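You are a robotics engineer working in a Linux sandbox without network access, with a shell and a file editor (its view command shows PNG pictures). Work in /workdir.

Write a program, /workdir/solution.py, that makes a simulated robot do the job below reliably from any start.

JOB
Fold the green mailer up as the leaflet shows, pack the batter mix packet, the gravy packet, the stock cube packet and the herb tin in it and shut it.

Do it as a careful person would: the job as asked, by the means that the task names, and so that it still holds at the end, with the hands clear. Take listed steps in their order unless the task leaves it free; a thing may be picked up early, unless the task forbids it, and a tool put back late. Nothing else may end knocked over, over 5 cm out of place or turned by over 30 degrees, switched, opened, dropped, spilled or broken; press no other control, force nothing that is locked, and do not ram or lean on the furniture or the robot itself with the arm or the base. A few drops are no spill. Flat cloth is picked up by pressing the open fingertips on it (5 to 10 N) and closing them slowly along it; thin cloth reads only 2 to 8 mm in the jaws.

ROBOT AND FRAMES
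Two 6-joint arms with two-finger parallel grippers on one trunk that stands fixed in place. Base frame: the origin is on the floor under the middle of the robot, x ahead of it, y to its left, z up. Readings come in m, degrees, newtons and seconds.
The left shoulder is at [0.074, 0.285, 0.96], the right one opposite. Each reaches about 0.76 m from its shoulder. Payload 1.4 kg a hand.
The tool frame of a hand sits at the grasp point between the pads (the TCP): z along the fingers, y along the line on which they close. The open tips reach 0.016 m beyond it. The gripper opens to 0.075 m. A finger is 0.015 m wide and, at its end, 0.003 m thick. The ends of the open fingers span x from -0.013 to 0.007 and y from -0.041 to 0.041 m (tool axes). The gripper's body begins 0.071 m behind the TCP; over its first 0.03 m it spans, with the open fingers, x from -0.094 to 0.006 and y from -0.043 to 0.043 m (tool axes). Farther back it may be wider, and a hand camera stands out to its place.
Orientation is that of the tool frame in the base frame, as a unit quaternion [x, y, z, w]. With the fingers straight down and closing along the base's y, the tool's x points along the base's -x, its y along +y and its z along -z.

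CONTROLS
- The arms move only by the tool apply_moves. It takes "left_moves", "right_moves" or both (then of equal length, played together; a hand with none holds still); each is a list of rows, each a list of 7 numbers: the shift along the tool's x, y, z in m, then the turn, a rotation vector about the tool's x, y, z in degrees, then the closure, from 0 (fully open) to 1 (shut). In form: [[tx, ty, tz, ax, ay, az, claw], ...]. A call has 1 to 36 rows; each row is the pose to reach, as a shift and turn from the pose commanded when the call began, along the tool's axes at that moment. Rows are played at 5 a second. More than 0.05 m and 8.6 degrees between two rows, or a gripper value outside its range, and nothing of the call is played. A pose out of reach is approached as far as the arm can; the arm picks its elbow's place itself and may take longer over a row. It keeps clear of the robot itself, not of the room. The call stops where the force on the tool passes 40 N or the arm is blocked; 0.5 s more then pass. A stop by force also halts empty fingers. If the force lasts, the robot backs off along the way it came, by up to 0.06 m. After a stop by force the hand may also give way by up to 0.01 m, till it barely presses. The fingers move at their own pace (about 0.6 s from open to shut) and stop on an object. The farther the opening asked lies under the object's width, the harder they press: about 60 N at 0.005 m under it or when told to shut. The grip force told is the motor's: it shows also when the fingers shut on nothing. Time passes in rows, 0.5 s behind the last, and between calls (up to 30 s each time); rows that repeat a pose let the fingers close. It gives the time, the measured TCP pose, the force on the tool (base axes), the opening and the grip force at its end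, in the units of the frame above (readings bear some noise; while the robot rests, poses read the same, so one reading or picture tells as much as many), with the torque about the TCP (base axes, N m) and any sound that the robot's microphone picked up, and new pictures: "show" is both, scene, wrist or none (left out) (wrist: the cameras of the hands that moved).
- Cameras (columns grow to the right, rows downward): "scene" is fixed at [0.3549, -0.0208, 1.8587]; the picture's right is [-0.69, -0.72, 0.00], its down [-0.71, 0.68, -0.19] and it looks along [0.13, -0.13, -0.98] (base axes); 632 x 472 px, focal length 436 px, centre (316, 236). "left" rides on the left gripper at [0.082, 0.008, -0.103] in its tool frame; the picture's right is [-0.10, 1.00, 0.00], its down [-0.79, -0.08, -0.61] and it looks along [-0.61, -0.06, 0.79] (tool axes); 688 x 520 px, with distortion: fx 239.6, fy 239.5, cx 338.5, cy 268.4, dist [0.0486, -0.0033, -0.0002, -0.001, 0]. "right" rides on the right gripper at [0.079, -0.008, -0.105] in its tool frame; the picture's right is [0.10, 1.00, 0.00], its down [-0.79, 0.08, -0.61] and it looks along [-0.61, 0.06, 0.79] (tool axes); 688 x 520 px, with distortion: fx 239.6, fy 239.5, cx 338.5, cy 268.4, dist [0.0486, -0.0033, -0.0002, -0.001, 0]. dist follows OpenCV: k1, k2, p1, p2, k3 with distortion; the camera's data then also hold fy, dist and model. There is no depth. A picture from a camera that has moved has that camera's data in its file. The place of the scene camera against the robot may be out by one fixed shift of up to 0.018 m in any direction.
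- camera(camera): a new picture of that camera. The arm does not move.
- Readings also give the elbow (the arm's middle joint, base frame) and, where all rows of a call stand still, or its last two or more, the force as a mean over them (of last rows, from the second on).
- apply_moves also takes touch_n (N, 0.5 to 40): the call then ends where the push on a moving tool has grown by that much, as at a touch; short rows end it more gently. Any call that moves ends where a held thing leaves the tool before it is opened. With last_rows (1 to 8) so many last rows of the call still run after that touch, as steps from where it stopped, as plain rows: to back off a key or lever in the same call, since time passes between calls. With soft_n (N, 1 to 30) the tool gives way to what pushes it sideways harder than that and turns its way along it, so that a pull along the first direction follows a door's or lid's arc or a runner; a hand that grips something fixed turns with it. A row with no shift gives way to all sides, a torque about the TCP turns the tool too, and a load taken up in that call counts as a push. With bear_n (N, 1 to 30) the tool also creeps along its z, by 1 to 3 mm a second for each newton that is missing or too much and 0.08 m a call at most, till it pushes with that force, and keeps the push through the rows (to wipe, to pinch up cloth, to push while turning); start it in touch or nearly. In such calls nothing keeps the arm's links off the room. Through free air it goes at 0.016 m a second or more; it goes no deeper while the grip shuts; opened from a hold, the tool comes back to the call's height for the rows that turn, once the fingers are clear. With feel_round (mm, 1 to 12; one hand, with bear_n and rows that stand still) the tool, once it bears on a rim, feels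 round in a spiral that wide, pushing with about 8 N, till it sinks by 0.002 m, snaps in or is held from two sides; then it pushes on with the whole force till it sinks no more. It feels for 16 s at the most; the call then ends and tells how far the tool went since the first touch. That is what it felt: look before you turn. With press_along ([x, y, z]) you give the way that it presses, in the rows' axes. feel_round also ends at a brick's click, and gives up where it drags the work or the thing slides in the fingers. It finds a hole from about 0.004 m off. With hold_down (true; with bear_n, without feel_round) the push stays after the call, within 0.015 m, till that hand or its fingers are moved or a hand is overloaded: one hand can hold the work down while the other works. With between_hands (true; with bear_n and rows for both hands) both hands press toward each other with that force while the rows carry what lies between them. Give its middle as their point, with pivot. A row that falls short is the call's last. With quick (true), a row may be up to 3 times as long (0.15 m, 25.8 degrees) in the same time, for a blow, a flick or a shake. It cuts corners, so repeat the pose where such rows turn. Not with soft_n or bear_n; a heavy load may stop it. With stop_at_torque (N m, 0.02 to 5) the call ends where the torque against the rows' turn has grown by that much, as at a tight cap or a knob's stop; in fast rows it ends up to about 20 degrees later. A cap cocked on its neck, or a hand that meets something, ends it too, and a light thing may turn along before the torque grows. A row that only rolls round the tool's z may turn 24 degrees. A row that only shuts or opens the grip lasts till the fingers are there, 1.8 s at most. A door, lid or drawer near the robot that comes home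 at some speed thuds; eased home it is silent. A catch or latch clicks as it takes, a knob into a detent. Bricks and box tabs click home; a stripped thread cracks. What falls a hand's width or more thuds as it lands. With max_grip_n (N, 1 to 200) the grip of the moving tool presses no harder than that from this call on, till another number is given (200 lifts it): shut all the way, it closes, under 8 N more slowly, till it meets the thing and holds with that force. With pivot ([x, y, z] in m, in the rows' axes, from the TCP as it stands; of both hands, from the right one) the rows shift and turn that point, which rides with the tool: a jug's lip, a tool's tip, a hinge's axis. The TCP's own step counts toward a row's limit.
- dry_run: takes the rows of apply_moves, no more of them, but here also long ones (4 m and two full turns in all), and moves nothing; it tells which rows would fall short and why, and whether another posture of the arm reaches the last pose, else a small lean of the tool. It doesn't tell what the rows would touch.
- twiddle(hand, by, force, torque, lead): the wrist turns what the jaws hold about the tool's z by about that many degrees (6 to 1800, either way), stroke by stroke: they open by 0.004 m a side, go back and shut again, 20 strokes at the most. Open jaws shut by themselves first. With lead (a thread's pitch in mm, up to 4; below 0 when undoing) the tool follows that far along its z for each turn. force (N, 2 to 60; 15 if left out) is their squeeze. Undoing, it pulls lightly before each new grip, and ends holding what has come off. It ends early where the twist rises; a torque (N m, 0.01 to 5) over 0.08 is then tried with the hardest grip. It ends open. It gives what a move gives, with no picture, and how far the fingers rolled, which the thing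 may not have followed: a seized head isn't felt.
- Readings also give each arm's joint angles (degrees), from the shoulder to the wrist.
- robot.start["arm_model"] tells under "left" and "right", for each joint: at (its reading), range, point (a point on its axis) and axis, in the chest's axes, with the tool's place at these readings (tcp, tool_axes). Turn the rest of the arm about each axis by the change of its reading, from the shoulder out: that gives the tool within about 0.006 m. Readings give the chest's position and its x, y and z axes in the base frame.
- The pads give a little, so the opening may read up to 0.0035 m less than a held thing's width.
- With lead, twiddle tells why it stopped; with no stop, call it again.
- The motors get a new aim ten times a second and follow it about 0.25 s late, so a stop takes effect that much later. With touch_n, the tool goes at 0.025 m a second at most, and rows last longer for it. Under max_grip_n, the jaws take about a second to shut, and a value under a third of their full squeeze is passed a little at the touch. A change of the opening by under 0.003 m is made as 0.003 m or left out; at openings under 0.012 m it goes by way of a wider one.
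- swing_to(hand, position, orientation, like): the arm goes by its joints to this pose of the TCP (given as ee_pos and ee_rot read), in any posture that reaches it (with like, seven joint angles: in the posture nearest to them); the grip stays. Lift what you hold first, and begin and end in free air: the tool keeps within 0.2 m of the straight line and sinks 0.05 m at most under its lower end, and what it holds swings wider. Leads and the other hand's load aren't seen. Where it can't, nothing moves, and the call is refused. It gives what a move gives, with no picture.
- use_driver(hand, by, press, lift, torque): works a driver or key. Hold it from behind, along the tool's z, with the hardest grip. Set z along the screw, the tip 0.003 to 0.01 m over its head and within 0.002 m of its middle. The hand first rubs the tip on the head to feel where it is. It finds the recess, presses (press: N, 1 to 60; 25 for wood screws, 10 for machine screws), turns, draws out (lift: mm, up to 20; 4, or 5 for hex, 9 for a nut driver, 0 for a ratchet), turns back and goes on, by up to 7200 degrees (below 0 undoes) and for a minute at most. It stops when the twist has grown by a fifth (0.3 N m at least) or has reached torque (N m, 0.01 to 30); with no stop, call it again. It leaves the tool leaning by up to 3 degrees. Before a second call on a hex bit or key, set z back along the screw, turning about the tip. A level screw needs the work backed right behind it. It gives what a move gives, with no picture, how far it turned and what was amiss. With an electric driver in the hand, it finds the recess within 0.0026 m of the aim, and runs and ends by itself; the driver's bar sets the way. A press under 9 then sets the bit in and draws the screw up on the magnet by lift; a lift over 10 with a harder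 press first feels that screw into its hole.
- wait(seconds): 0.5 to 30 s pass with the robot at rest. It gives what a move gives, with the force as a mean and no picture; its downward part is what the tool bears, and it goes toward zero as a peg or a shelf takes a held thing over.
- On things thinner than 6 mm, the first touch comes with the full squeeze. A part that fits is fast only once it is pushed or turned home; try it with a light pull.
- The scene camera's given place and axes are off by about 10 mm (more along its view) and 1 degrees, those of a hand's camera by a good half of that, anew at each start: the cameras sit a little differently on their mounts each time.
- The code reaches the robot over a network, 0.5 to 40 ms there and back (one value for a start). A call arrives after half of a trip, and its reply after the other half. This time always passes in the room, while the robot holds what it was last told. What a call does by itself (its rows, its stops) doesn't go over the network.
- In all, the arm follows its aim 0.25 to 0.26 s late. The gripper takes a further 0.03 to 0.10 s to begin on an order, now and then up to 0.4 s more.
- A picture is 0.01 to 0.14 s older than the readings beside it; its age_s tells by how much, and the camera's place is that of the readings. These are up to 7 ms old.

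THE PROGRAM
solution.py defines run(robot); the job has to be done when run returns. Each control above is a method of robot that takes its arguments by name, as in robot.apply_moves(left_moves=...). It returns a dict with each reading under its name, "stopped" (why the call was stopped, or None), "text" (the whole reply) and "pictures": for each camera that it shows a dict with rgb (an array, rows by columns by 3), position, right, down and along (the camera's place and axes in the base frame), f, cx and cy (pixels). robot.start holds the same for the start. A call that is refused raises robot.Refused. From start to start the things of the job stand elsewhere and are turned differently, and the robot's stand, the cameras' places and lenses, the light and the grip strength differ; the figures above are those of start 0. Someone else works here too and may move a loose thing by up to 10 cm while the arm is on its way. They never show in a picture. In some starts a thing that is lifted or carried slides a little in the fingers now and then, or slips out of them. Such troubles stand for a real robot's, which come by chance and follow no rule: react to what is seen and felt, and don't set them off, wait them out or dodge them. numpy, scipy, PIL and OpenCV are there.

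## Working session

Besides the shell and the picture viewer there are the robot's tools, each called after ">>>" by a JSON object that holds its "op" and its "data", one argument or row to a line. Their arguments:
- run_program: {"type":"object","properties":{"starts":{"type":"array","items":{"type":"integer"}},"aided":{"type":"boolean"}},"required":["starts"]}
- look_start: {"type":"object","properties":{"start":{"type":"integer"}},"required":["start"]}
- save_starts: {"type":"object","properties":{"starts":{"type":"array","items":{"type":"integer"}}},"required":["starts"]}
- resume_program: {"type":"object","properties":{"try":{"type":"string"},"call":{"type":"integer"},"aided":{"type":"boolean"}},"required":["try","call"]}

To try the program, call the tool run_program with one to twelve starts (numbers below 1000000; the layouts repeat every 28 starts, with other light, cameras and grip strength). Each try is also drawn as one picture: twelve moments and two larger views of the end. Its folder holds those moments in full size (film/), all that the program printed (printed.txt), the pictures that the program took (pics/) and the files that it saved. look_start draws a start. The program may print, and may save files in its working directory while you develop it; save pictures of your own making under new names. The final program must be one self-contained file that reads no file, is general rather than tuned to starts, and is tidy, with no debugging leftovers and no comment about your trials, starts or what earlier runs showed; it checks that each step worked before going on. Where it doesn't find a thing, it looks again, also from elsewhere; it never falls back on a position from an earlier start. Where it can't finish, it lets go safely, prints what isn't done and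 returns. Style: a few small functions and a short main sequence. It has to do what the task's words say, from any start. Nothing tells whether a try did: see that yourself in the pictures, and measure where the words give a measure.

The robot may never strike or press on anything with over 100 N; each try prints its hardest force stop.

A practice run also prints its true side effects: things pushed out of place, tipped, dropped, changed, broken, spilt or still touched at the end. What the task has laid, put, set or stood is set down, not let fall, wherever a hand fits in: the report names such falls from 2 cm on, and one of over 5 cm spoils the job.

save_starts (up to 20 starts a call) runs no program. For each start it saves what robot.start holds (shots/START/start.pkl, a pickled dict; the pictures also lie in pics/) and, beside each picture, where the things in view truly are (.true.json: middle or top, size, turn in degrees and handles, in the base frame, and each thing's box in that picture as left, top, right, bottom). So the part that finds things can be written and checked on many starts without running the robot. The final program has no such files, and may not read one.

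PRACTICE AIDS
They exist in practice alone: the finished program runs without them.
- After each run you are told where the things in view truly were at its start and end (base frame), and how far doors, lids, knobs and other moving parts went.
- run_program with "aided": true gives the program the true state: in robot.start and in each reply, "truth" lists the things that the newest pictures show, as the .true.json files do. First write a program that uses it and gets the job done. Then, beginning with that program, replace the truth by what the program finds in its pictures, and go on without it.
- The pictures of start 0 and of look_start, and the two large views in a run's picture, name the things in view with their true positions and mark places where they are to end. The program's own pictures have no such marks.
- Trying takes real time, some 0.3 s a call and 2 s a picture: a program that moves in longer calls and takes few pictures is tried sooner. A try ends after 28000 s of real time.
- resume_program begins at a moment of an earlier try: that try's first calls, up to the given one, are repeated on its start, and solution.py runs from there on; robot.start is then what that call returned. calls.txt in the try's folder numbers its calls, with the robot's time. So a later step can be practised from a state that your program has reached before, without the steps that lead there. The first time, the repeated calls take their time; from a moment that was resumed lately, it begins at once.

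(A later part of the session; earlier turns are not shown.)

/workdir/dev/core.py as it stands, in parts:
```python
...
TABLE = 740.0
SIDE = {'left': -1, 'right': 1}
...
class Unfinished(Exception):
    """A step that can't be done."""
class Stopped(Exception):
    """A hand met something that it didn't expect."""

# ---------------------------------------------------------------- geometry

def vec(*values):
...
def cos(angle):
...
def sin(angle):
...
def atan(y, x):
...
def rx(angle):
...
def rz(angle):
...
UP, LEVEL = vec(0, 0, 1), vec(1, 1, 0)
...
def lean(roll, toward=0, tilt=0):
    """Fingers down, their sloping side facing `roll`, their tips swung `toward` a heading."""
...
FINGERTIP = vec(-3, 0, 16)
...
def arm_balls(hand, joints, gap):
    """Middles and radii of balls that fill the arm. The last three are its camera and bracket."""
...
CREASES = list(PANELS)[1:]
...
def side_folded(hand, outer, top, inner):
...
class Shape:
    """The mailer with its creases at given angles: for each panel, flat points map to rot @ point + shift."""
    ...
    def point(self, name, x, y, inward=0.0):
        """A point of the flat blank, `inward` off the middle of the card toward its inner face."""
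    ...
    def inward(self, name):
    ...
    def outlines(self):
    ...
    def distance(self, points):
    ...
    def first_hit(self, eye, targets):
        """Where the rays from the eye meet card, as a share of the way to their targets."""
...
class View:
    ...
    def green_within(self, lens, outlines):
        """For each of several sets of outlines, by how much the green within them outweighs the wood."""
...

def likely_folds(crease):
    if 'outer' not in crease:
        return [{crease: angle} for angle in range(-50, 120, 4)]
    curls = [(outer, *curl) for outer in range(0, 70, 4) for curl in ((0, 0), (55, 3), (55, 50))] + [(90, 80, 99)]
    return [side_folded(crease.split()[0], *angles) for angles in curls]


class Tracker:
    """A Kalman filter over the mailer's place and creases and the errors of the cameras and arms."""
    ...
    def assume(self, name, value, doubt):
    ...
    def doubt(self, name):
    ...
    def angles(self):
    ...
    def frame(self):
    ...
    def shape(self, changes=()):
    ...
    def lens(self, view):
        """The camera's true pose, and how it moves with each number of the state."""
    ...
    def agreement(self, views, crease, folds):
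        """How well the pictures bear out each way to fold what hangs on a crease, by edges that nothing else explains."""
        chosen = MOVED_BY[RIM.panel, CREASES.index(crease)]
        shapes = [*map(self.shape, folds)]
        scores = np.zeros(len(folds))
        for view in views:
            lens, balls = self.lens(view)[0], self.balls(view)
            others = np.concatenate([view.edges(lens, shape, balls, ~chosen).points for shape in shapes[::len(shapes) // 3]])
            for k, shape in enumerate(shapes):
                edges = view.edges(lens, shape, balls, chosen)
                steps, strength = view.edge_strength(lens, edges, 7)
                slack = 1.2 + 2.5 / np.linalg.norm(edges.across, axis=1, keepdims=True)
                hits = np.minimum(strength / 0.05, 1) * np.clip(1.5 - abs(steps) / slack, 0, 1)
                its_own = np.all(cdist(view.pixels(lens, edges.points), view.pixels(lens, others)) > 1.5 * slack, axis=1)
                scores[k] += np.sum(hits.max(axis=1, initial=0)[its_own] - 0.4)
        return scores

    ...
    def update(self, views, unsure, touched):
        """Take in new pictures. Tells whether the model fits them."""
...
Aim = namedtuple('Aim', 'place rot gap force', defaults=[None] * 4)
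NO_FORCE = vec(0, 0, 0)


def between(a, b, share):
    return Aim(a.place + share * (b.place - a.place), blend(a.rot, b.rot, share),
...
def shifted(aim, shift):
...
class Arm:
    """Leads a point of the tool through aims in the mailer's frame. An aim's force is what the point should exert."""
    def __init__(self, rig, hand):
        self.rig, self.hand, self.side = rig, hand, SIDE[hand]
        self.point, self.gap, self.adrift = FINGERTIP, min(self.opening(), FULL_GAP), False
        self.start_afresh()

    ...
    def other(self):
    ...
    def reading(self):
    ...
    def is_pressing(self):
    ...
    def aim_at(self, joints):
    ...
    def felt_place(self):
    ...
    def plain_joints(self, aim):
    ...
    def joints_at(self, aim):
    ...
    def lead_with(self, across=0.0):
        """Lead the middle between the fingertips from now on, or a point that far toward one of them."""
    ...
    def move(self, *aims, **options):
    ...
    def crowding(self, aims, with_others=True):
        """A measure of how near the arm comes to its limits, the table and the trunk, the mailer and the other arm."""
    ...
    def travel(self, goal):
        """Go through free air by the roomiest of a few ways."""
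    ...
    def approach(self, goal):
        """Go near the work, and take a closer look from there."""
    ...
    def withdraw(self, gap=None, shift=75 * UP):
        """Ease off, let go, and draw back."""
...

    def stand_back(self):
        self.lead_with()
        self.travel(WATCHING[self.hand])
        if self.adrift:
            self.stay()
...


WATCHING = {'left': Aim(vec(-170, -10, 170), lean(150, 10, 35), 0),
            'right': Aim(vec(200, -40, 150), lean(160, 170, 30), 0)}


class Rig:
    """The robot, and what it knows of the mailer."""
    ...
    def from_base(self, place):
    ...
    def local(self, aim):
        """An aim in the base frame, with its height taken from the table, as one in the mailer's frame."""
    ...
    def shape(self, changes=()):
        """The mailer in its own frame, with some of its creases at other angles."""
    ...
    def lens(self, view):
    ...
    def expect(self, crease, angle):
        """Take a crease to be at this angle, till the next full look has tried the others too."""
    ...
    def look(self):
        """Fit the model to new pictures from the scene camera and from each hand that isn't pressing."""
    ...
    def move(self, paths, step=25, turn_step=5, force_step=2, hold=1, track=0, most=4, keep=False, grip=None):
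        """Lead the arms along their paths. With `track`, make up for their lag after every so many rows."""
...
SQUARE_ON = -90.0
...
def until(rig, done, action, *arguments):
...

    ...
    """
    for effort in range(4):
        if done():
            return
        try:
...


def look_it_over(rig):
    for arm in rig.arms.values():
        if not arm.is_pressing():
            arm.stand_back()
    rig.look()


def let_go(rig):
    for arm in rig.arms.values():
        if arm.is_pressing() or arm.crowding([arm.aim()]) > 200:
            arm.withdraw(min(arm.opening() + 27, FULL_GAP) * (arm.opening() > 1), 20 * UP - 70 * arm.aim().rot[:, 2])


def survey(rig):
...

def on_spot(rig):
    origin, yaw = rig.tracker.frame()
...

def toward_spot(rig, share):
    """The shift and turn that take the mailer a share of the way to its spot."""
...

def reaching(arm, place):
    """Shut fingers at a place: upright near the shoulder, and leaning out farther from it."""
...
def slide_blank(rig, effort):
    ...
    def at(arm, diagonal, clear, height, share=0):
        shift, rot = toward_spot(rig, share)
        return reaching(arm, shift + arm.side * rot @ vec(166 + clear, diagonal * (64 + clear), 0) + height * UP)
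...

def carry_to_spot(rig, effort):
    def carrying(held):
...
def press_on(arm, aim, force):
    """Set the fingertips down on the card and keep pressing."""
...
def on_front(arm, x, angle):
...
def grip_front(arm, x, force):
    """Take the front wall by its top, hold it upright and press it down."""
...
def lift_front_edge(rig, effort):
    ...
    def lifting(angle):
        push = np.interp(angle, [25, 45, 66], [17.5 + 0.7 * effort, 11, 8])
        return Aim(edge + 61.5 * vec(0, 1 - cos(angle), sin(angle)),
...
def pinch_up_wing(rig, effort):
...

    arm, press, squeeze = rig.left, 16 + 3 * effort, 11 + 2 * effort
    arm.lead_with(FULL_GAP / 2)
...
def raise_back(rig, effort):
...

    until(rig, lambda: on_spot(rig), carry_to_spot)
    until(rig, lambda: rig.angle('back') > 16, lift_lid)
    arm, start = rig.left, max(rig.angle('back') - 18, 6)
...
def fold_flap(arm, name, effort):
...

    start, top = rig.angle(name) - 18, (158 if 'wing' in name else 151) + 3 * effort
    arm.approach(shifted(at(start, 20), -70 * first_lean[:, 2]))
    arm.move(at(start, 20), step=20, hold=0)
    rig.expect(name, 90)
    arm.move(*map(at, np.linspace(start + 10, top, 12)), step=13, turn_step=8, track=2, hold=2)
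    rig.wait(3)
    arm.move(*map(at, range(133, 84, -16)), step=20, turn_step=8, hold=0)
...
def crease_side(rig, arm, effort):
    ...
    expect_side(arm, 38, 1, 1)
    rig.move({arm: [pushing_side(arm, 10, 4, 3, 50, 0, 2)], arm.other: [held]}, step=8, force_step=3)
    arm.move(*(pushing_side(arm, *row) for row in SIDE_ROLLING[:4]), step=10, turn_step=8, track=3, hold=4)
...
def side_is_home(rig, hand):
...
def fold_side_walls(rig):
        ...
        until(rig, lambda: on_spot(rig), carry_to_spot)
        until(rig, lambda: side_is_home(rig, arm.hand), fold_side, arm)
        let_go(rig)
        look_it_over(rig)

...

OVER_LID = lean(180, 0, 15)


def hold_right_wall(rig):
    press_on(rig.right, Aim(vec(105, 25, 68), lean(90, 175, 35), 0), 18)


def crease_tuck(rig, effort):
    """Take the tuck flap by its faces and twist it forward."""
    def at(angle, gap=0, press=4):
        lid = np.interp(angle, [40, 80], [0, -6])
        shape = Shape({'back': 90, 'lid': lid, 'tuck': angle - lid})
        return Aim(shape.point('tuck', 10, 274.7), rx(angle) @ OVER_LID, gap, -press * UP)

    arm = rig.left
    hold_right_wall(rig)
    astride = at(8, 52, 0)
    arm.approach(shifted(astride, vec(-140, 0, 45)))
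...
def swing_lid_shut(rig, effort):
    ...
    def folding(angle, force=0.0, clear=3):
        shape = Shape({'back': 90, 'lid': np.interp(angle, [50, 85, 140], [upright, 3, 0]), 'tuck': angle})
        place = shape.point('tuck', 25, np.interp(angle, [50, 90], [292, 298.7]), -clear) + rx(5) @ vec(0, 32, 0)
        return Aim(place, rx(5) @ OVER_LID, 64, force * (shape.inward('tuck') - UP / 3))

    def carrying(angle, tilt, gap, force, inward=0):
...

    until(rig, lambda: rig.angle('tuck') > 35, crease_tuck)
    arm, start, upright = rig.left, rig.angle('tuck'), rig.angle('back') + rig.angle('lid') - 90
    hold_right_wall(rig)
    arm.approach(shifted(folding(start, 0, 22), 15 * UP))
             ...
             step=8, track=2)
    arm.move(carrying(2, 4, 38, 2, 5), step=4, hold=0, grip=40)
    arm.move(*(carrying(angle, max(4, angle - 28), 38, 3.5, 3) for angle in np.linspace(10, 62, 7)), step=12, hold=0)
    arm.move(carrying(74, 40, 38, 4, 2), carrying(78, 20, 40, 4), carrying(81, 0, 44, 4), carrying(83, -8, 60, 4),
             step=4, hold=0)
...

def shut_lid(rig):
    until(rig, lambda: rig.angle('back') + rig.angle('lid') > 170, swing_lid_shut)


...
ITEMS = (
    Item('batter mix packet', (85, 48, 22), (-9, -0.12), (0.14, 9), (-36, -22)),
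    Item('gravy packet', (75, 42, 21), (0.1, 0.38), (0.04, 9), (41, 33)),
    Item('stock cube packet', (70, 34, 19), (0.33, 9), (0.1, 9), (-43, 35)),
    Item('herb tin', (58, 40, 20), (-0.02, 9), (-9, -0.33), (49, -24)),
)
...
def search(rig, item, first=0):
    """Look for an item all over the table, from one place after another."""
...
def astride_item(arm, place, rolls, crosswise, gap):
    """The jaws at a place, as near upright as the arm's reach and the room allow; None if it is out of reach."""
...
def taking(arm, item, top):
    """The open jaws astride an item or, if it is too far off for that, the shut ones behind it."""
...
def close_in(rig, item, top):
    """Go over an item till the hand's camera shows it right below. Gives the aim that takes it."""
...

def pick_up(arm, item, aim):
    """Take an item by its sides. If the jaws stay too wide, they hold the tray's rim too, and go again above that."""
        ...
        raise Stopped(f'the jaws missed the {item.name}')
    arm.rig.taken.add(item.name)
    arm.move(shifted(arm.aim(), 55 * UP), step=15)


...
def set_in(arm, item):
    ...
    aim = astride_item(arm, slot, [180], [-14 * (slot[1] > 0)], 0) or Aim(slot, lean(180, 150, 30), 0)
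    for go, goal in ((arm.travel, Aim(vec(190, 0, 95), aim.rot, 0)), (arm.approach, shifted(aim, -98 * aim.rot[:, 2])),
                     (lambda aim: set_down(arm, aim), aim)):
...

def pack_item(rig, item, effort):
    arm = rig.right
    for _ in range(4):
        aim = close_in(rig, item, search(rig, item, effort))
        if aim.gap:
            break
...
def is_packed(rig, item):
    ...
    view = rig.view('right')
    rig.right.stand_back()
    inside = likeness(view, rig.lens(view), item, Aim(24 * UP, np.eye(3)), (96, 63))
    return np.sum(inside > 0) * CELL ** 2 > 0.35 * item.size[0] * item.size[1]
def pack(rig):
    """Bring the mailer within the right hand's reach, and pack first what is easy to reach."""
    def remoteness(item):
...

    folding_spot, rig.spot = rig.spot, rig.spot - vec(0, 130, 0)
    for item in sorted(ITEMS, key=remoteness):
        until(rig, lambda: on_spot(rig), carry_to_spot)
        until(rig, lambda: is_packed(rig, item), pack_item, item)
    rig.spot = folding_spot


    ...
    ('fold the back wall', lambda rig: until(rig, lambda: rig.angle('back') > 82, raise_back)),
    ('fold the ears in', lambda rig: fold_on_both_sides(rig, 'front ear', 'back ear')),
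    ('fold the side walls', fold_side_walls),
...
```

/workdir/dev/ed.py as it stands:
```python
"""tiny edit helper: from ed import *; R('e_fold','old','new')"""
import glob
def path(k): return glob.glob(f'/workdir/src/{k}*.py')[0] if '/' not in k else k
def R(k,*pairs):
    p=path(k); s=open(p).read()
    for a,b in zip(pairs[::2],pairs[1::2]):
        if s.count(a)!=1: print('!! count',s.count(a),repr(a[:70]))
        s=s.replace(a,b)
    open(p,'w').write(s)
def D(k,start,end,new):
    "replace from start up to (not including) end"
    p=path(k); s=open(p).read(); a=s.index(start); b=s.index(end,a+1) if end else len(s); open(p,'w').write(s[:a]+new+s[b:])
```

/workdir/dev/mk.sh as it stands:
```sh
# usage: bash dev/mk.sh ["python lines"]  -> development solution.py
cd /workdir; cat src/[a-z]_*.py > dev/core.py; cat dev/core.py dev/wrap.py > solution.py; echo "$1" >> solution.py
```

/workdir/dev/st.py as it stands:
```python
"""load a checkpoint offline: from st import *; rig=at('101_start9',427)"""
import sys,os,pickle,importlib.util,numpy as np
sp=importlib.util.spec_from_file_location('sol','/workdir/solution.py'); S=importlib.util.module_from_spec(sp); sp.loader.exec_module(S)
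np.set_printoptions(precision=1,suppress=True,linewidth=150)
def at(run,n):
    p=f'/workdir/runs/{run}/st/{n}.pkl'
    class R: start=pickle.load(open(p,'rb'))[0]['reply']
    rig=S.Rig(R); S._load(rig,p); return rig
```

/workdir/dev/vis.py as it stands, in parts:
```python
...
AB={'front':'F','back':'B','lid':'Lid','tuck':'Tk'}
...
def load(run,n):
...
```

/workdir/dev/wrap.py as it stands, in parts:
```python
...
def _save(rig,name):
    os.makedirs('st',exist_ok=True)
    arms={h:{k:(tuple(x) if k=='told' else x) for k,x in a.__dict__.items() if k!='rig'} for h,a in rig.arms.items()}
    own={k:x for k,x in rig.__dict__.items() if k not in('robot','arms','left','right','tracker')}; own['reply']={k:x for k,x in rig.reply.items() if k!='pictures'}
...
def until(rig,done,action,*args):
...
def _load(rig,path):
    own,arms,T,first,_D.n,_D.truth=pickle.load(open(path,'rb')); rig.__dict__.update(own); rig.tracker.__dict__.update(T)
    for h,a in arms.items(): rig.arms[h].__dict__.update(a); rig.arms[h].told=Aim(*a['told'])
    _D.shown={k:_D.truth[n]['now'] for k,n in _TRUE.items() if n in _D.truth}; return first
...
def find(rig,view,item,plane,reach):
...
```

```bash
cd /workdir/dev; python3 - <<'E'
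from ed import *
# ---- tracker: area evidence, locked creases
R('c','''        """For each of several sets of outlines, by how much the green within them outweighs the wood."""''',
'''        """For each of several sets of outlines, by how many pixels the green within them outweighs the wood."""''',
'''        return vec(*scores) / np.sqrt(np.sum(evidence > 0) + 1)
''','''        return 16 * vec(*scores)

    def area_within(self, lens, outlines):
        reach = np.linalg.norm(outlines[0].mean(axis=(0, 1)) - lens.eye)
        return self.green_within(lens, outlines) * (reach / self.focal[0]) ** 2
''',
'''            scores = [sum(view.green_within(self.lens(view)[0], [spots[:, None] + outline @ rz(-yaw) for outline in outlines])
                          for view in views) for yaw in yaws]''',
'''            scores = [sum(view.green_within(self.lens(view)[0], [spots[:, None] + outline @ rz(-yaw) for outline in outlines])
                          / np.sqrt(np.sum(view.green > 0.07) + 16) for view in views) for yaw in yaws]''',
'''        self.seen_at = {hand: np.zeros(6) for hand in SIDE}
''','''        self.seen_at, self.locked = {hand: np.zeros(6) for hand in SIDE}, set()
''',
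'''    def loosen(self, name, doubt):''','''    def lock(self, angles):
        self.locked.update(angles)
        for crease, angle in angles.items():
            self.assume(crease, angle, 0.2)

    def loosen(self, name, doubt):''',
'''        for crease in CREASES:
            self.loosen(crease, 8''','''        for crease in set(CREASES) - self.locked:
            self.loosen(crease, 8''')
E
cd ..; bash dev/mk.sh; cd dev; cat > areas.py <<'E'
"edge and area scores of all saved looks with unsure creases"
from vis import *
from multiprocessing import Pool
cv2.setNumThreads(1)
def one(a):
    run,n=a
    try: views,T,unsure,touched,A,truth=load(run,n)
    except Exception: return []
    if not unsure or len(T.state)!=len(Tracker().state): return []
    out=[]; ag=Tracker.agreement
    def spy(s,vs,c,f):
        r=ag(s,vs,c,f); outl=[np.array(o) for o in zip(*(s.shape(x).outlines() for x in f))]
        out.append((run,n,c,s[c][0],f,r,[v.area_within(s.lens(v)[0],outl) for v in vs],A)); return r
    Tracker.agreement=spy
    try: T.update(views,unsure,touched)
    except Exception as e: print(run,n,e)
    Tracker.agreement=ag; return out
jobs=[(d.split('/')[-1],int(os.path.basename(p)[:-4])) for d in sorted(glob.glob('/workdir/runs/1*')) for p in glob.glob(d+'/v/*.pkl') if os.path.getsize(p)>700000]
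print(len(jobs))
with Pool(4) as P: res=sum(P.map(one,jobs,4),[])
pickle.dump(res,open('/tmp/areas.pkl','wb')); print(len(res))
E
nproc; time OMP_NUM_THREADS=1 OPENBLAS_NUM_THREADS=1 python3 areas.py 2>&1 | tail -5
```

```text
2
379
272
real	1m4.507s
user	2m3.627s
sys	0m3.442s
```

```bash
cd /workdir/dev; python3 - <<'E'
from vis import *
res=pickle.load(open('/tmp/areas.pkl','rb'))
def pick(r,w):
    run,n,c,cur,f,e,ar,A=r; s=e+w*np.sum(ar,axis=0); k=np.argmax(s)
    return (f[k] if k and s[k]>s[0]+3 else {c:cur}),s
for w in (0,1/1000,1/500,1/300,1/150,1/80,1):
    bad=[];marg=[]
    for r in res:
        c,A=r[2],r[7]
        if c not in A: continue
        b,s=pick(r,w)
        ang=np.array([r[3]]+[x[c] for x in r[4][1:]]); ok=abs(ang-A[c])<=10
        if ok.any(): marg.append((s[ok].max()-s[abs(ang-A[c])>20].max())/(np.ptp(s)+1e-9))
        if abs(b[c]-A[c])>9: bad.append(f"{r[0]}#{r[1]} {AB[c]}~{b[c]:.0f}/{A[c]:.0f}")
    print(round(1/w) if w else 0,len(bad),np.percentile(marg,[2,5,10,50]),bad[:14])
E
```

```text
0 32 [-0.06  0.02  0.03  0.48] ['101_start9#231 B~89/153', '101_start9#231 B~89/153', '115_start0#262 B~91/156', '115_start0#262 B~91/156', '115_start0#205 B~78/136', '115_start0#205 B~78/136', '115_start13#159 B~94/20', '115_start13#219 B~87/149', '115_start13#219 B~87/149', '115_start13#219 LBe~-1/-14', '115_start20#244 B~76/130', '115_start20#244 B~76/130', '115_start20#300 B~91/162', '115_start20#300 B~91/162']
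1000 33 [-0.06  0.01  0.03  0.43] ['101_start9#231 B~89/153', '101_start9#231 B~89/153', '105_start9#737 Lid~110/52', '107_start9#737 Lid~110/52', '115_start0#262 B~91/156', '115_start0#262 B~91/156', '115_start0#205 B~78/136', '115_start0#205 B~78/136', '115_start13#159 B~70/20', '115_start13#219 B~87/149', '115_start13#219 B~87/149', '115_start13#219 LBe~-1/-14', '115_start20#244 B~76/130', '115_start20#244 B~76/130']
500 33 [-0.04  0.01  0.03  0.36] ['101_start9#231 B~89/153', '101_start9#231 B~89/153', '105_start9#737 Lid~110/52', '107_start9#737 Lid~110/52', '115_start0#262 B~91/156', '115_start0#262 B~91/156', '115_start0#205 B~78/136', '115_start0#205 B~78/136', '115_start13#159 B~4/20', '115_start13#219 B~87/149', '115_start13#219 B~87/149', '115_start13#219 LBe~-1/-14', '115_start20#244 B~76/130', '115_start20#244 B~76/130']
300 33 [-0.05  0.01  0.03  0.3 ] ['101_start9#231 B~89/153', '101_start9#231 B~89/153', '105_start9#737 Lid~110/52', '107_start9#737 Lid~110/52', '115_start0#262 B~91/156', '115_start0#262 B~91/156', '115_start0#205 B~78/136', '115_start0#205 B~78/136', '115_start13#159 B~4/20', '115_start13#219 B~87/149', '115_start13#219 B~87/149', '115_start13#219 LBe~-1/-14', '115_start20#244 B~76/130', '115_start20#244 B~76/130']
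150 33 [-0.03  0.01  0.02  0.22] ['101_start9#231 B~89/153', '101_start9#231 B~89/153', '105_start9#737 Lid~110/52', '107_start9#737 Lid~82/52', '115_start0#262 B~91/156', '115_start0#262 B~91/156', '115_start0#205 B~78/136', '115_start0#205 B~78/136', '115_start13#159 B~2/20', '115_start13#219 B~87/149', '115_start13#219 B~87/149', '115_start13#219 LBe~-1/-14', '115_start20#244 B~76/130', '115_start20#244 B~76/130']
80 36 [-0.02  0.    0.02  0.17] ['101_start9#394 RO~90/40', '101_start9#231 B~90/153', '101_start9#231 B~90/153', '105_start9#737 Lid~110/52', '105_start9#592 RW~74/93', '107_start9#737 Lid~82/52', '112_start7#91 F~18/8', '115_start0#262 B~91/156', '115_start0#262 B~91/156', '115_start0#205 B~78/136', '115_start0#205 B~78/136', '115_start13#159 B~2/20', '115_start13#219 B~87/149', '115_start13#219 B~87/149']
1 58 [-0.08 -0.02  0.    0.07] ['101_start9#367 LBe~118/88', '101_start9#294 RBe~98/82', '101_start9#394 RO~90/40', '101_start9#322 RFe~2/92', '101_start9#231 B~90/153', '101_start9#231 B~90/153', '105_start9#651 LW~118/93', '105_start9#737 Lid~82/52', '105_start9#592 RW~74/93', '106_start9#564 RW~62/93', '107_start9#737 Lid~74/52', '110_start20#97 LFe~2/-38', '112_start7#91 F~18/8', '114_start20#96 LFe~118/-36']
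```

```bash
cd /workdir/dev; python3 - <<'E'
from vis import *
res=pickle.load(open('/tmp/areas.pkl','rb'))
def pick(r,w):
    run,n,c,cur,f,e,ar,A=r; s=e+w*np.sum(ar,axis=0); k=np.argmax(s)
    return (f[k] if k and s[k]>s[0]+3 else {c:cur}),s
for r in res:
    c,A=r[2],r[7]
    if c not in A or max(A.values())>120: continue
    p=[pick(r,w)[0][c] for w in (0,1/1000,1/500,1/300,1/150)]
    if any(abs(x-A[c])>9 for x in p): print(r[0],r[1],AB[c],'true',A[c],'cur',round(r[3]),np.round(p),len(r[6]))
E
```

```text
105_start9 737 Lid true 52.4 cur 105 [ 46 110 110 110 110] 3
107_start9 737 Lid true 52.4 cur 103 [ 46 110 110 110  82] 3
115_start13 159 B true 20.0 cur 4 [94. 70.  4.  4.  2.] 3
119_start13 300 RFe true 91.3 cur 95 [102 102 102 102 102] 3
119_start13 468 LO true 76.8 cur 36 [36. 36. 36. 36. 36.] 2
119_start7 464 LO true 77.1 cur 38 [38. 38. 38. 38. 38.] 2
120_start13 867 Tk true 46.0 cur 46 [-2. 46. 46. 46. 50.] 3
120_start13 934 Lid true 34.8 cur 85 [82 82 82 82 82] 3
120_start13 934 Tk true 87.8 cur 98 [98. 98. 98. 98. 98.] 3
```

```bash
cd /workdir; for r in 108_start9 109_start9; do echo $r; [ -f runs/$r/log.txt ] && grep -v '^     #' runs/$r/log.txt | tail -22 | cut -c1-150; done
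```

```text
108_start9
#665 crease_tuck l(10 66 212) e(0 1 3) F(0 1 0) g52 
#666 grip l(11 66 211) e(1 2 1) F(1 0 1) g2 Tk=8
#673 crease_tuck l(10 65 193) e(0 -1 -4) F(-2 0 3) g2 Lid=-4 Tk=86 
#675 crease_tuck l(10 61 203) e(0 1 -1) F(0 0 -1) g2 Lid=-2 Tk=59 
#678 withdraw<crease_tuck l(-7 16 251) e(0 7 12) F(1 1 1) g30 Tk=47 
#680 withdraw<crease_tuck r(99 34 149) e(-5 5 6) F(1 -1 0) g0 M+(-2 1 0 t0) 
#685 LOOK slr 0.79 at(395 178 -91) err(8 -12 -1) Tk~47/47 LFe~82/90 RFe~80/90
#687 LOOK r 0.83 d(0 2 0) err(8 -12 -1)
#689 press_on<hold_right_wall r(104 23 79) e(-1 -2 1) F(1 0 0) g0 
#692 press_on<hold_right_wall r(104 25 67) e(-1 0 -1) F(1 0 5) g0 
#693 press_on<hold_right_wall r(107 22 61) e(2 -3 -7) F(1 0 20) g0 
#694 travel<approach l(27 91 248) e(2 -3 -3) F(0 -3 -2) g64 IK!7
#695 LOOK l 0.85 d(-1 2 0) err(6 -12 -2)
#697 swing_lid_shut l(25 82 223) e(0 1 1) F(0 2 1) g64 
#704 swing_lid_shut l(25 82 173) e(0 10 1) F(-1 -3 3) g64 
   !#707 stopped stopped in row 2 (left hand): the held thing left the tool; the commanded pose is now the measured one
#708 swing_lid_shut l(22 38 148) e(-3 -7 -10) F(2 3 2) g37 
#713 swing_lid_shut l(20 -32 97) e(-5 0 -4) F(0 3 1) g37 
#719 swing_lid_shut l(20 -54 75) e(-5 2 -8) F(1 -1 2) g60 
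#722 swing_lid_shut l(19 -62 61) e(-6 3 -7) F(1 1 7) g75 
#731 LOOK slr 0.81 at(394 179 -91) err(7 -11 -1) Lid~85/91 Tk~94/89 RFe~81/90
== #731 END t=930 real=164
109_start9
#644 pick_up r(280 -117 6) e(1 0 -1) F(1 1 0) g63 
#645 grip r(279 -119 6) e(0 -1 -1) F(1 0 0) g41
#646 pick_up r(280 -119 62) e(1 -2 0) F(0 0 -1) g41 gravy(285 -226 70 95 0) 
#647 travel<set_in r(192 -4 95) e(2 -4 0) F(1 -1 0) g41 gravy(389 -127 103 96 13) 
#648 set_in r(64 5 91) e(3 -5 -3) F(1 -1 0) g41 gravy(385 2 99 96 14) 
#649 LOOK r 0.81 d(1 -1 0) err(2 -11 -1)
#652 set_in r(48 24 47) e(-3 2 1) F(1 -3 1) g41 gravy(403 20 55 96 14) 
#653 touch_down r(46 26 13) e(5 -7 -4) F(1 -2 0) g41 gravy(405 22 22 96 13) 
#656 touch_down r(44 28 8) e(3 -5 5) F(2 -3 10) g41 gravy(407 24 18 96 14) 
#659 withdraw<set_in r(59 16 103) e(-3 7 5) F(-2 1 0) g51 gravy(410 24 13 96 0) 
#664 LOOK slr 0.79 at(379 49 -85) err(3 -12 -1) RFe~82/90
#666 LOOK r 0.88 d(0 -1 -1) err(3 -12 -1)
#667 FIND r gravy 0.30
== #667 pack_item gravy 1 t=911 real=222
#669 FIND r gravy 0.63 at(35 24 1) err(-4 -8 0)
#670 travel<close_in r(49 55 86) e(5 31 22) F(7 0 6) g63 M+(-111 2 19 t3) Lid=-5 RW=-9 batte(300 186 19 -67 3) gravy(377 139 16 115 3) IK!1
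#671 FIND r gravy 0.18
#672 withdraw<let_go r(44 49 82) e(1 25 18) F(3 -1 5) g63 M+(-3 -1 1 t5) RW=-5 
#674 withdraw<let_go r(42 30 139) e(-1 6 0) F(1 0 0) g75 M+(-6 11 -6 t0) RW=-2 batte(307 200 14 -72 0) gravy(380 145 13 110 0) 
#676 travel<stand_back r(203 -37 150) e(3 3 0) F(-1 1 0) g51 Lid=-2 
#679 LOOK slr 0.22 0.20 at(369 69 -75) err(30 -104 -4) RFe~82/90
EXC Stopped("the pictures don't show the mailer as expected") [('run', 1783), ('pack', 1640), ('look_it_over', 959), ('look', 866)]
```

```bash
cd /workdir/dev; python3 - <<'E'
from ed import *
R('c','''def likely_folds(crease):
    if 'outer' not in crease:''','''def likely_folds(crease):
    if crease == 'lid':
        return [{'lid': lid, 'tuck': tuck} for lid in range(-10, 91, 4) for tuck in (50, 70, 90)]
    if 'outer' not in crease:''',
'''    def area_within(self, lens, outlines):
        reach = np.linalg.norm(outlines[0].mean(axis=(0, 1)) - lens.eye)
        return self.green_within(lens, outlines) * (reach / self.focal[0]) ** 2

''','',
'''        """How well the pictures bear out each way to fold what hangs on a crease, by edges that nothing else explains."""''',
'''        """Score each way to fold what hangs on a crease: by the green it covers, and by edges that only it explains."""''',
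'''        scores = np.zeros(len(folds))
        for view in views:
            lens, balls = self.lens(view)[0], self.balls(view)
''','''        scores, outlines = np.zeros(len(folds)), [*map(np.array, zip(*(shape.outlines() for shape in shapes)))]
        for view in views:
            lens, balls = self.lens(view)[0], self.balls(view)
            pixel = np.linalg.norm(self.frame()[0] - lens.eye) / view.focal[0]
            scores += view.green_within(lens, outlines) * (pixel / 20) ** 2
''')
R('d','''    def stand_back(self):
        self.lead_with()
        self.travel(WATCHING[self.hand])
''','''    def stand_back(self, rise=0):
        self.lead_with()
        self.travel(shifted(self.post, rise * UP))
''',
'''        self.rig, self.hand, self.side = rig, hand, SIDE[hand]
''','''        self.rig, self.hand, self.side, self.post = rig, hand, SIDE[hand], WATCHING[hand]
''',
'''

WATCHING = {'left': Aim(vec(-170, -10, 170), lean(150, 10, 35), 0),
            'right': Aim(vec(200, -40, 150), lean(160, 170, 30), 0)}
''','',
'''NO_FORCE = vec(0, 0, 0)
''','''NO_FORCE = vec(0, 0, 0)
WATCHING = {'left': Aim(vec(-170, -10, 170), lean(150, 10, 35), 0),
            'right': Aim(vec(200, -40, 150), lean(160, 170, 30), 0)}
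''')
R('e','''    for effort in range(4):
        if done():''','''    for effort in range(5):
        if done():''',
'''def look_it_over(rig):
    for arm in rig.arms.values():
        if not arm.is_pressing():
            arm.stand_back()
    rig.look()
''','''def look_it_over(rig):
    """Look at the mailer and, if it doesn't show as expected, again from higher up and with its walls in doubt."""
    for rise in (0, 50, 100):
        try:
            for arm in rig.arms.values():
                if not arm.is_pressing():
                    arm.stand_back(rise)
            return rig.look()
        except Stopped:
            let_go(rig)
            rig.unsure += ['back', 'front']
    raise Unfinished("the mailer isn't to be seen")
''')
D('e','def on_spot(rig):','def reaching','''def lies_at(rig, spot):
    origin, yaw = rig.tracker.frame()
    return np.linalg.norm(origin - spot) < 16 and cos(yaw - SQUARE_ON) > cos(5)


def toward(rig, spot, share):
    """The shift and turn that take the mailer a share of the way to a spot."""
    yaw = rig.tracker.frame()[1]
    return share * rig.from_base(spot), rz(share * atan(sin(SQUARE_ON - yaw), cos(SQUARE_ON - yaw)))


''')
R('e','shift, rot = toward_spot(rig, share)','shift, rot = toward(rig, rig.spot, share)')
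D('e','def carry_to_spot','# ------------------------------------','''def carry_mailer(rig, spot, effort):
    def carrying(held):
        return [Aim(shift + rot @ held.place + 2 * UP, rot @ held.rot, 0, NO_FORCE)
                for shift, rot in (toward(rig, spot, share) for share in (0, 0.5, 1))]

    arm = min(rig.arms.values(), key=lambda arm: arm.crowding(carrying(on_front(arm, 40, 90)), False) // 300)
    arm.other.stand_back()
    grip_front(arm, 40, 3)
    arm.move(*carrying(arm.aim()), step=10, turn_step=3, track=2, most=7 + effort, hold=3)
    rig.tracker.assume('place', [*spot[:2], SQUARE_ON], vec(10, 10, 3))
    arm.withdraw(gap=30)


def bring_to(rig, spot):
    until(rig, lambda: lies_at(rig, spot), carry_mailer, spot)


''')
s=open(path('e')).read().replace('until(rig, lambda: on_spot(rig), carry_to_spot)','bring_to(rig, rig.spot)'); open(path('e'),'w').write(s)
R('g','lambda: on_spot(rig)','lambda: lies_at(rig, rig.spot)',"'front ear', 'back ear'","'back ear', 'front ear'")
R('e','[17.5 + 0.7 * effort, 11, 8]','[18.5 + effort, 11, 8]','16 + 3 * effort, 11 + 2 * effort','16 + 2.5 * effort, 11 + 1.7 * effort',
'''    start, top = rig.angle(name) - 18, (158 if 'wing' in name else 151) + 3 * effort
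    arm.approach(shifted(at(start, 20), -70 * first_lean[:, 2]))
    arm.move(at(start, 20), step=20, hold=0)
    rig.expect(name, 90)
    arm.move(*map(at, np.linspace(start + 10, top, 12)), step=13, turn_step=8, track=2, hold=2)
''','''    start, top = rig.angle(name), (158 if 'wing' in name else 152) + 3 * effort
    behind = shifted(at(start), -34 * rig.shape({name: max(start - 8, 0)}).inward(name) * LEVEL)
    arm.approach(shifted(behind, -70 * first_lean[:, 2]))
    arm.move(behind, step=20, track=2, hold=0)
    rig.expect(name, 90)
    arm.move(*map(at, np.linspace(start - 4, top, 12)), step=13, turn_step=8, track=2, hold=2)
''',
'''arm.other: [held]}, step=8, force_step=3)''','''arm.other: [Aim(*held[:2]), held]}, step=8, force_step=4)''',
'''        until(rig, lambda: side_is_home(rig, arm.hand), fold_side, arm)
''','''        until(rig, lambda: side_is_home(rig, arm.hand), fold_side, arm)
        rig.tracker.lock({**side_folded(arm.hand, 90, 81, 98), arm.hand + ' front ear': 90, arm.hand + ' back ear': 90})
''')
D('e','def hold_right_wall','def crease_tuck','''def hold_right_wall(rig):
    """Press on the right wall's narrow top, and feel whether the fingertips stay on it."""
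    arm = rig.right
    for x in (101.5, 97.5, 105.5, 93.5):
        press_on(arm, Aim(vec(x, 25, 68), lean(90, 175, 38), 0), 8)
        if arm.felt_place()[2] > 58:
            arm.move(Aim(force=-18 * UP), force_step=4, hold=2, keep=True)
            if arm.felt_place()[2] > 50:
                return
        arm.withdraw()
    raise Stopped('the fingertips slip off the right wall')


''')
R('e','''OVER_LID = lean(180, 0, 15)
''','''OVER_LID = lean(180, 0, 15)
WATCHING_LID = Aim(vec(230, -62, 150), lean(210, 210, 30), 0)
''',
'''        shape = Shape({'back': 90, 'lid': np.interp(angle, [50, 85, 140], [upright, 3, 0]), 'tuck': angle})
        place = shape.point('tuck', 25, np.interp(angle, [50, 90], [292, 298.7]), -clear) + rx(5) @ vec(0, 32, 0)
        return Aim(place, rx(5) @ OVER_LID, 64, force * (shape.inward('tuck') - UP / 3))
''','''        shape = Shape({'back': 90, 'lid': np.interp(angle, [50, 85, 140], [resting, lid + 3, lid]), 'tuck': angle})
        place = shape.point('tuck', 25, np.interp(angle, [50, 90], [292, 298.7]), -clear) + rx(slant) @ vec(0, 32, 0)
        return Aim(place, rx(slant) @ OVER_LID, 64, force * (shape.inward('tuck') - UP / 3))
''',
'''    arm, start, upright = rig.left, rig.angle('tuck'), rig.angle('back') + rig.angle('lid') - 90
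''','''    bring_to(rig, rig.spot)
    arm, start, resting = rig.left, rig.angle('tuck'), rig.angle('back') + rig.angle('lid') - 90
    lid = np.clip(resting - 8, 0, 45)
    slant = max(5, lid - 12)
''',
'''    arm.move(carrying(2, 4, 38, 2, 5), step=4, hold=0, grip=40)
    arm.move(*(carrying(angle, max(4, angle - 28), 38, 3.5, 3) for angle in np.linspace(10, 62, 7)), step=12, hold=0)
''','''    arm.move(carrying(lid + 2, slant, 38, 2, 5), step=4, hold=0, grip=40)
    arm.move(*(carrying(angle, max(slant, angle - 28), 38, 3.5, 3) for angle in np.linspace(lid + 10, 62, 7)),
             step=12, hold=0)
''',
'''def shut_lid(rig):
''','''def shut_lid(rig):
    rig.right.post = WATCHING_LID
''')
R('e','''    until(rig, lambda: rig.angle('tuck') > 35, crease_tuck)
    bring_to(rig, rig.spot)
''','''    until(rig, lambda: rig.angle('tuck') > 35, crease_tuck)
''')
# ---- packing
R('f','(-36, -22)','(-39, -22)','(41, 33)','(43, 33)','(-43, 35)','(-45, 35)','(49, -24)','(51, -24)',
'''    arm.rig.taken.add(item.name)
''','''    arm.rig.taken.add(item.name)
    lead_with_item(arm, item, height + item.size[2])
''',
'''def pick_up(arm''','''def lead_with_item(arm, item, top_height):
    """See how far off its middle the jaws hold an item, and lead that middle from now on."""
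    held = arm.aim_at(arm.reading())
    plane = Aim(vec(*held.place[:2], top_height), rz(atan(held.rot[1, 0], held.rot[0, 0])))
    top = find(arm.rig, arm.rig.view(arm.hand), item, plane, (18, 3)) or plane
    arm.point = FINGERTIP + np.clip((top.place - plane.place) @ plane.rot[:, 0], -18, 18) * plane.rot[:, 0] @ held.rot


def pick_up(arm''',
'''Aim(vec(190, 0, 95), aim.rot, 0)), (arm.approach, shifted(aim, -98 * aim.rot[:, 2]))''','''Aim(vec(190, -10, 110), aim.rot, 0)), (arm.approach, shifted(aim, 10 * UP - 100 * aim.rot[:, 2]))''',
'''def pack_item(rig''','''def packing_spot(rig, aim):
    """The place nearest the right arm at which the mailer leaves that arm room for an aim."""
    middles, radii = map(np.concatenate, zip(*(arm_balls('right', rig.right.plain_joints(shifted(aim, rise * UP)), aim.gap)
                                               for rise in (0, 60))))
    return max((rig.spot - vec(0, shift, 0) for shift in range(130, 39, -15)),
               key=lambda spot: min(32, *Shape(rig.tracker.angles(), spot, SQUARE_ON).distance(middles) - radii))


def pack_item(rig''',
'''        aim = close_in(rig, item, search(rig, item, effort))
''','''        bring_to(rig, packing_spot(rig, taking(arm, item, search(rig, item, effort))))
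        aim = close_in(rig, item, search(rig, item, effort))
''',
'''    rig.right.stand_back()
    inside''','''    inside''',
'''    """Bring the mailer within the right hand's reach, and pack first what is easy to reach."""''','''    """Pack first what is easy to reach."""''',
'''    folding_spot, rig.spot = rig.spot, rig.spot - vec(0, 130, 0)
''','','''        until(rig, lambda: on_spot(rig), carry_to_spot)
''','','''    rig.spot = folding_spot
''','''    rig.right.stand_back()
''')
R('/workdir/dev/wrap.py',"(tuple(x) if k=='told' else x)","(tuple(x) if k in('told','post') else x)","rig.arms[h].told=Aim(*a['told'])","rig.arms[h].told=Aim(*a['told']); rig.arms[h].post=Aim(*rig.arms[h].post)")
E
cd ..; bash dev/mk.sh; grep -n "on_spot\|carry_to_spot\|toward_spot" src/*.py; cd dev; python3 - <<'E'
from st import *
L=pickle.load(open('layouts.pkl','rb'))
rig=at('119_start13',543); arm=rig.right; T=rig.tracker
for s,sy in ((3,196),(7,180),(10,200),(12,244),(14,180),(18,220),(20,180),(25,200),(5,180),(22,180),(6,180)):
    rig.spot=S.vec(379,sy,740); out=[]
    T.assume('place',[379,sy,-90],S.vec(1,1,1)); rig.left.joints=rig.left.joints_at(S.WATCHING['left'])
    for it in S.ITEMS:
        x,y,yaw=L[s]['items'][it.name]; top=lambda:rig.local(S.Aim(S.vec(x*1000,y*1000,24),S.rz(yaw)))
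        spot=S.packing_spot(rig,S.taking(arm,it,top())); T.assume('place',[*spot[:2],-90],S.vec(1,1,1)); rig.left.joints=rig.left.joints_at(S.WATCHING['left'])
        a=S.taking(arm,it,top()); slot=S.vec(*it.slot,4); b=S.astride_item(arm,slot,[180],[-14*(slot[1]>0)],0)
        tl=lambda a:round(np.degrees(np.arccos(-a.rot[2,2])))
        hid=np.isfinite(rig.shape().first_hit((a.place+25*S.UP-40*a.rot[:,2])+a.rot@S.vec(82,-8,-121),top().place+S.vec((1,1,0),(1,-1,0),(-1,1,0),(-1,-1,0))*S.vec(*it.size)/2@top().rot.T)).sum()
        out.append(f"{it.name[:2]} y{spot[1]:.0f} X{top().place[0]:.0f} t{tl(a)} c{arm.crowding([a])-arm.crowding([a],False):.0f} h{hid} slot {tl(b) if b else None}")
    print(s,' | '.join(out))
E
```

```text
3 ba y156 X261 t12 c18 h0 slot 24 | gr y81 X239 t12 c0 h0 slot 18 | st y66 X278 t12 c0 h0 slot 18 | he y66 X332 t12 c0 h0 slot 12
7 ba y80 X252 t55 c0 h0 slot 12 | gr y50 X220 t13 c0 h0 slot 18 | st y50 X217 t12 c0 h0 slot 18 | he y65 X229 t16 c10 h0 slot 12
10 ba y130 X260 t12 c0 h0 slot 20 | gr y115 X216 t12 c0 h0 slot 18 | st y145 X218 t55 c0 h0 slot 28 | he y145 X190 t55 c0 h0 slot 12
12 ba y144 X256 t12 c0 h0 slot 24 | gr y174 X263 t12 c0 h0 slot 18 | st y159 X225 t13 c0 h0 slot 31 | he y189 X232 t55 c0 h0 slot 12
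14 ba y110 X250 t12 c0 h0 slot 16 | gr y50 X263 t12 c0 h0 slot 18 | st y50 X337 t12 c0 h0 slot 18 | he y50 X410 t12 c0 h0 slot 12
18 ba y90 X221 t13 c0 h0 slot 12 | gr y165 X297 t12 c0 h0 slot 18 | st y135 X268 t12 c0 h0 slot 24 | he y90 X223 t12 c0 h0 slot 12
20 ba y80 X201 t4 c0 h0 slot 12 | gr y50 X245 t4 c0 h0 slot 18 | st y50 X319 t4 c0 h0 slot 18 | he y50 X393 t4 c0 h0 slot 12
25 ba y100 X256 t12 c0 h0 slot 12 | gr y100 X272 t12 c0 h0 slot 18 | st y70 X258 t12 c0 h0 slot 18 | he y70 X274 t16 c0 h0 slot 12
5 ba y65 X227 t12 c0 h0 slot 12 | gr y50 X281 t12 c0 h0 slot 18 | st y50 X350 t12 c0 h0 slot 18 | he y50 X419 t12 c0 h0 slot 12
22 ba y50 X210 t12 c0 h0 slot 12 | gr y50 X282 t12 c0 h0 slot 18 | st y50 X354 t12 c0 h0 slot 18 | he y50 X426 t12 c0 h0 slot 12
6 ba y50 X231 t8 c0 h0 slot 12 | gr y50 X289 t12 c0 h0 slot 18 | st y50 X346 t12 c0 h0 slot 18 | he y50 X404 t12 c0 h0 slot 12
```

```bash
cd /workdir/dev; python3 - <<'E'
from ed import *
R('f','''    return max((rig.spot - vec(0, shift, 0) for shift in range(130, 39, -15)),''','''    return max((vec(rig.spot[0], y, TABLE) for y in range(65, 210, 20)),''',
'''        bring_to(rig, packing_spot(rig, taking(arm, item, search(rig, item, effort))))
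        aim = close_in(rig, item, search(rig, item, effort))
''','''        top = search(rig, item, effort)
        spot = packing_spot(rig, taking(arm, item, top))
        if not lies_at(rig, spot):
            bring_to(rig, spot)
            top = search(rig, item, effort)
        aim = close_in(rig, item, top)
''')
E
cd ..; cat > dev/lid.txt <<'E'
RESUME='/workdir/runs/119_start13/st/743.pkl'; STOP=r' [3]$'
_s7=STEPS[7][1]
STEPS=STEPS[:7]+(('wings',lambda rig:([rig.tracker.lock({**side_folded(h, 90, 81, 98), h + ' front ear': 90, h + ' back ear': 90}) for h in SIDE],look_it_over(rig),_s7(rig))),)+STEPS[8:]
_mv=Arm.move; _cnt=[0]
def _sab(arm,*aims,**k):
    if len(aims)==4 and k.get('step')==4 and aims[-1].gap==60 and not _cnt[0]:
        _cnt[0]=1; arm.withdraw(75); arm.other.withdraw(); raise Stopped('sabotage')
    _mv(arm,*aims,**k)
Arm.move=_sab
E
bash dev/mk.sh "$(cat dev/lid.txt)"; python3 dev/mock2.py 13; grep -E '!|^==|EXC' /tmp/mock/log.txt | cut -c1-150
```

```text
Stopped in crease_tuck: the fingertips slip off the right wall
Stopped in crease_tuck: the fingertips slip off the right wall
Stopped in crease_tuck: the fingertips slip off the right wall
== #938 crease_tuck 3 t=265 real=3
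mock done 195 calls 38 pictures 265 s
== #745 carry_mailer 0 t=3 real=0
== #766 fold_flaps right 0 t=34 real=0
== #792 fold_flaps left 0 t=78 real=1
== #818 STEP fold the tuck flap and shut the lid t=111 real=1
== #818 swing_lid_shut 0 t=111 real=1
== #818 crease_tuck 0 t=111 real=1
== #858 crease_tuck 1 t=161 real=2
== #898 crease_tuck 2 t=213 real=2
== #938 crease_tuck 3 t=265 real=3
```

>>> {"op": "resume_program", "data": {
  "try": "119_start13",
  "call": 743,
  "aided": true
}}

```text
start 13: the program ran to its end; ended at 1242 s after 192 calls; force stops 0; side effects: none; picture: runs/121_start13/film.png
truly, at the start (base frame, m): green mailer middle [0.454, 0.107, 0.741], turned -37.0 degrees; batter mix packet middle [0.509, -0.339, 0.755], turned 94.0 degrees; green mailer inside top [0.457, 0.11, 0.743], turned -37.0 degrees; gravy packet middle [0.583, -0.337, 0.754], turned 89.0 degrees; stock cube packet middle [0.657, -0.336, 0.753], turned 93.0 degrees; herb tin middle [0.731, -0.334, 0.754], turned 88.0 degrees; green mailer left front ear middle [0.288, 0.111, 0.741], turned to -0.0 degrees (shut 90.0, open 0.0); green mailer front wall middle [0.394, 0.029, 0.741], turned to 0.0 degrees (shut 90.0, open 0.0); green mailer left outer wall middle [0.342, 0.193, 0.741], turned to 0.0 degrees (shut 90.0, open 0.0); green mailer left wall top middle [0.314, 0.215, 0.741], turned to 0.0 degrees (shut 90.0, open 0.0); green mailer left inner wall middle [0.286, 0.236, 0.741], turned to 0.0 degrees (shut 90.0, open 0.0); green mailer right front ear middle [0.502, -0.052, 0.741], turned to -0.0 degrees (shut 90.0, open 0.0); green mailer left back ear middle [0.407, 0.267, 0.741], turned to 0.0 degrees (shut 90.0, open 0.0); green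 mailer right outer wall middle [0.566, 0.022, 0.741], turned to 0.0 degrees (shut 90.0, open 0.0); green mailer back wall middle [0.515, 0.186, 0.741], turned to -0.0 degrees (shut 90.0, open 0.0); green mailer right wall top middle [0.595, 0.0, 0.741], turned to 0.0 degrees (shut 90.0, open 0.0)
truly, at the end (base frame, m): green mailer middle [0.402, 0.205, 0.741], turned -106.0 degrees; green mailer left wall top middle [0.432, 0.306, 0.807], turned to 82.1 degrees (shut 90.0, open 0.0); green mailer left outer wall middle [0.433, 0.309, 0.774], turned to 89.6 degrees (shut 90.0, open 0.0); green mailer left lid wing middle [0.429, 0.297, 0.78], turned to 91.8 degrees (shut 90.0, open 0.0); green mailer left inner wall middle [0.431, 0.302, 0.775], turned to 97.2 degrees (shut 90.0, open 0.0); green mailer right wall top middle [0.373, 0.104, 0.807], turned to 81.9 degrees (shut 90.0, open 0.0); green mailer right outer wall middle [0.372, 0.101, 0.774], turned to 89.6 degrees (shut 90.0, open 0.0); green mailer right inner wall middle [0.374, 0.108, 0.775], turned to 97.4 degrees (shut 90.0, open 0.0); green mailer right lid wing middle [0.375, 0.112, 0.78], turned to 89.1 degrees (shut 90.0, open 0.0); green mailer lid middle [0.402, 0.205, 0.804], turned to 90.8 degrees (shut 90.0, open 0.0); green mailer front wall middle [0.338, 0.224, 0.774], turned to 89.2 degrees (shut 90.0, open 0.0); green mailer tuck flap middle [0.341, 0.223, 0.773], turned to 88.8 degrees (shut 90.0, open 0.0); green mailer back wall middle [0.465, 0.187, 0.774], turned to 91.2 degrees (shut 90.0, open 0.0)
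truly, parts that move: green mailer left front ear turns from 90 (shut) to 0 (open) degrees: -0 at the start, -0 to 89.6 on the way, 89.6 at the end; green mailer front wall turns from 90 (shut) to 0 (open) degrees: 0 at the start, 0 to 90.2 on the way, 89.2 at the end; green mailer left outer wall turns from 90 (shut) to 0 (open) degrees: 0 at the start, 0 to 89.6 on the way, 89.6 at the end; green mailer left wall top turns from 90 (shut) to 0 (open) degrees: 0 at the start, 0 to 82.1 on the way, 82.1 at the end; green mailer left inner wall turns from 90 (shut) to 0 (open) degrees: 0 at the start, 0 to 98.5 on the way, 97.2 at the end; green mailer right front ear turns from 90 (shut) to 0 (open) degrees: -0 at the start, -0 to 90.1 on the way, 89.6 at the end; green mailer left back ear turns from 90 (shut) to 0 (open) degrees: 0 at the start, 0 to 89.6 on the way, 89.6 at the end; green mailer right outer wall turns from 90 (shut) to 0 (open) degrees: 0 at the start, 0 to 90.4 on the way, 89.6 at the end
Stopped in swing_lid_shut: sabotage
== #935 END t=1242 real=528
```

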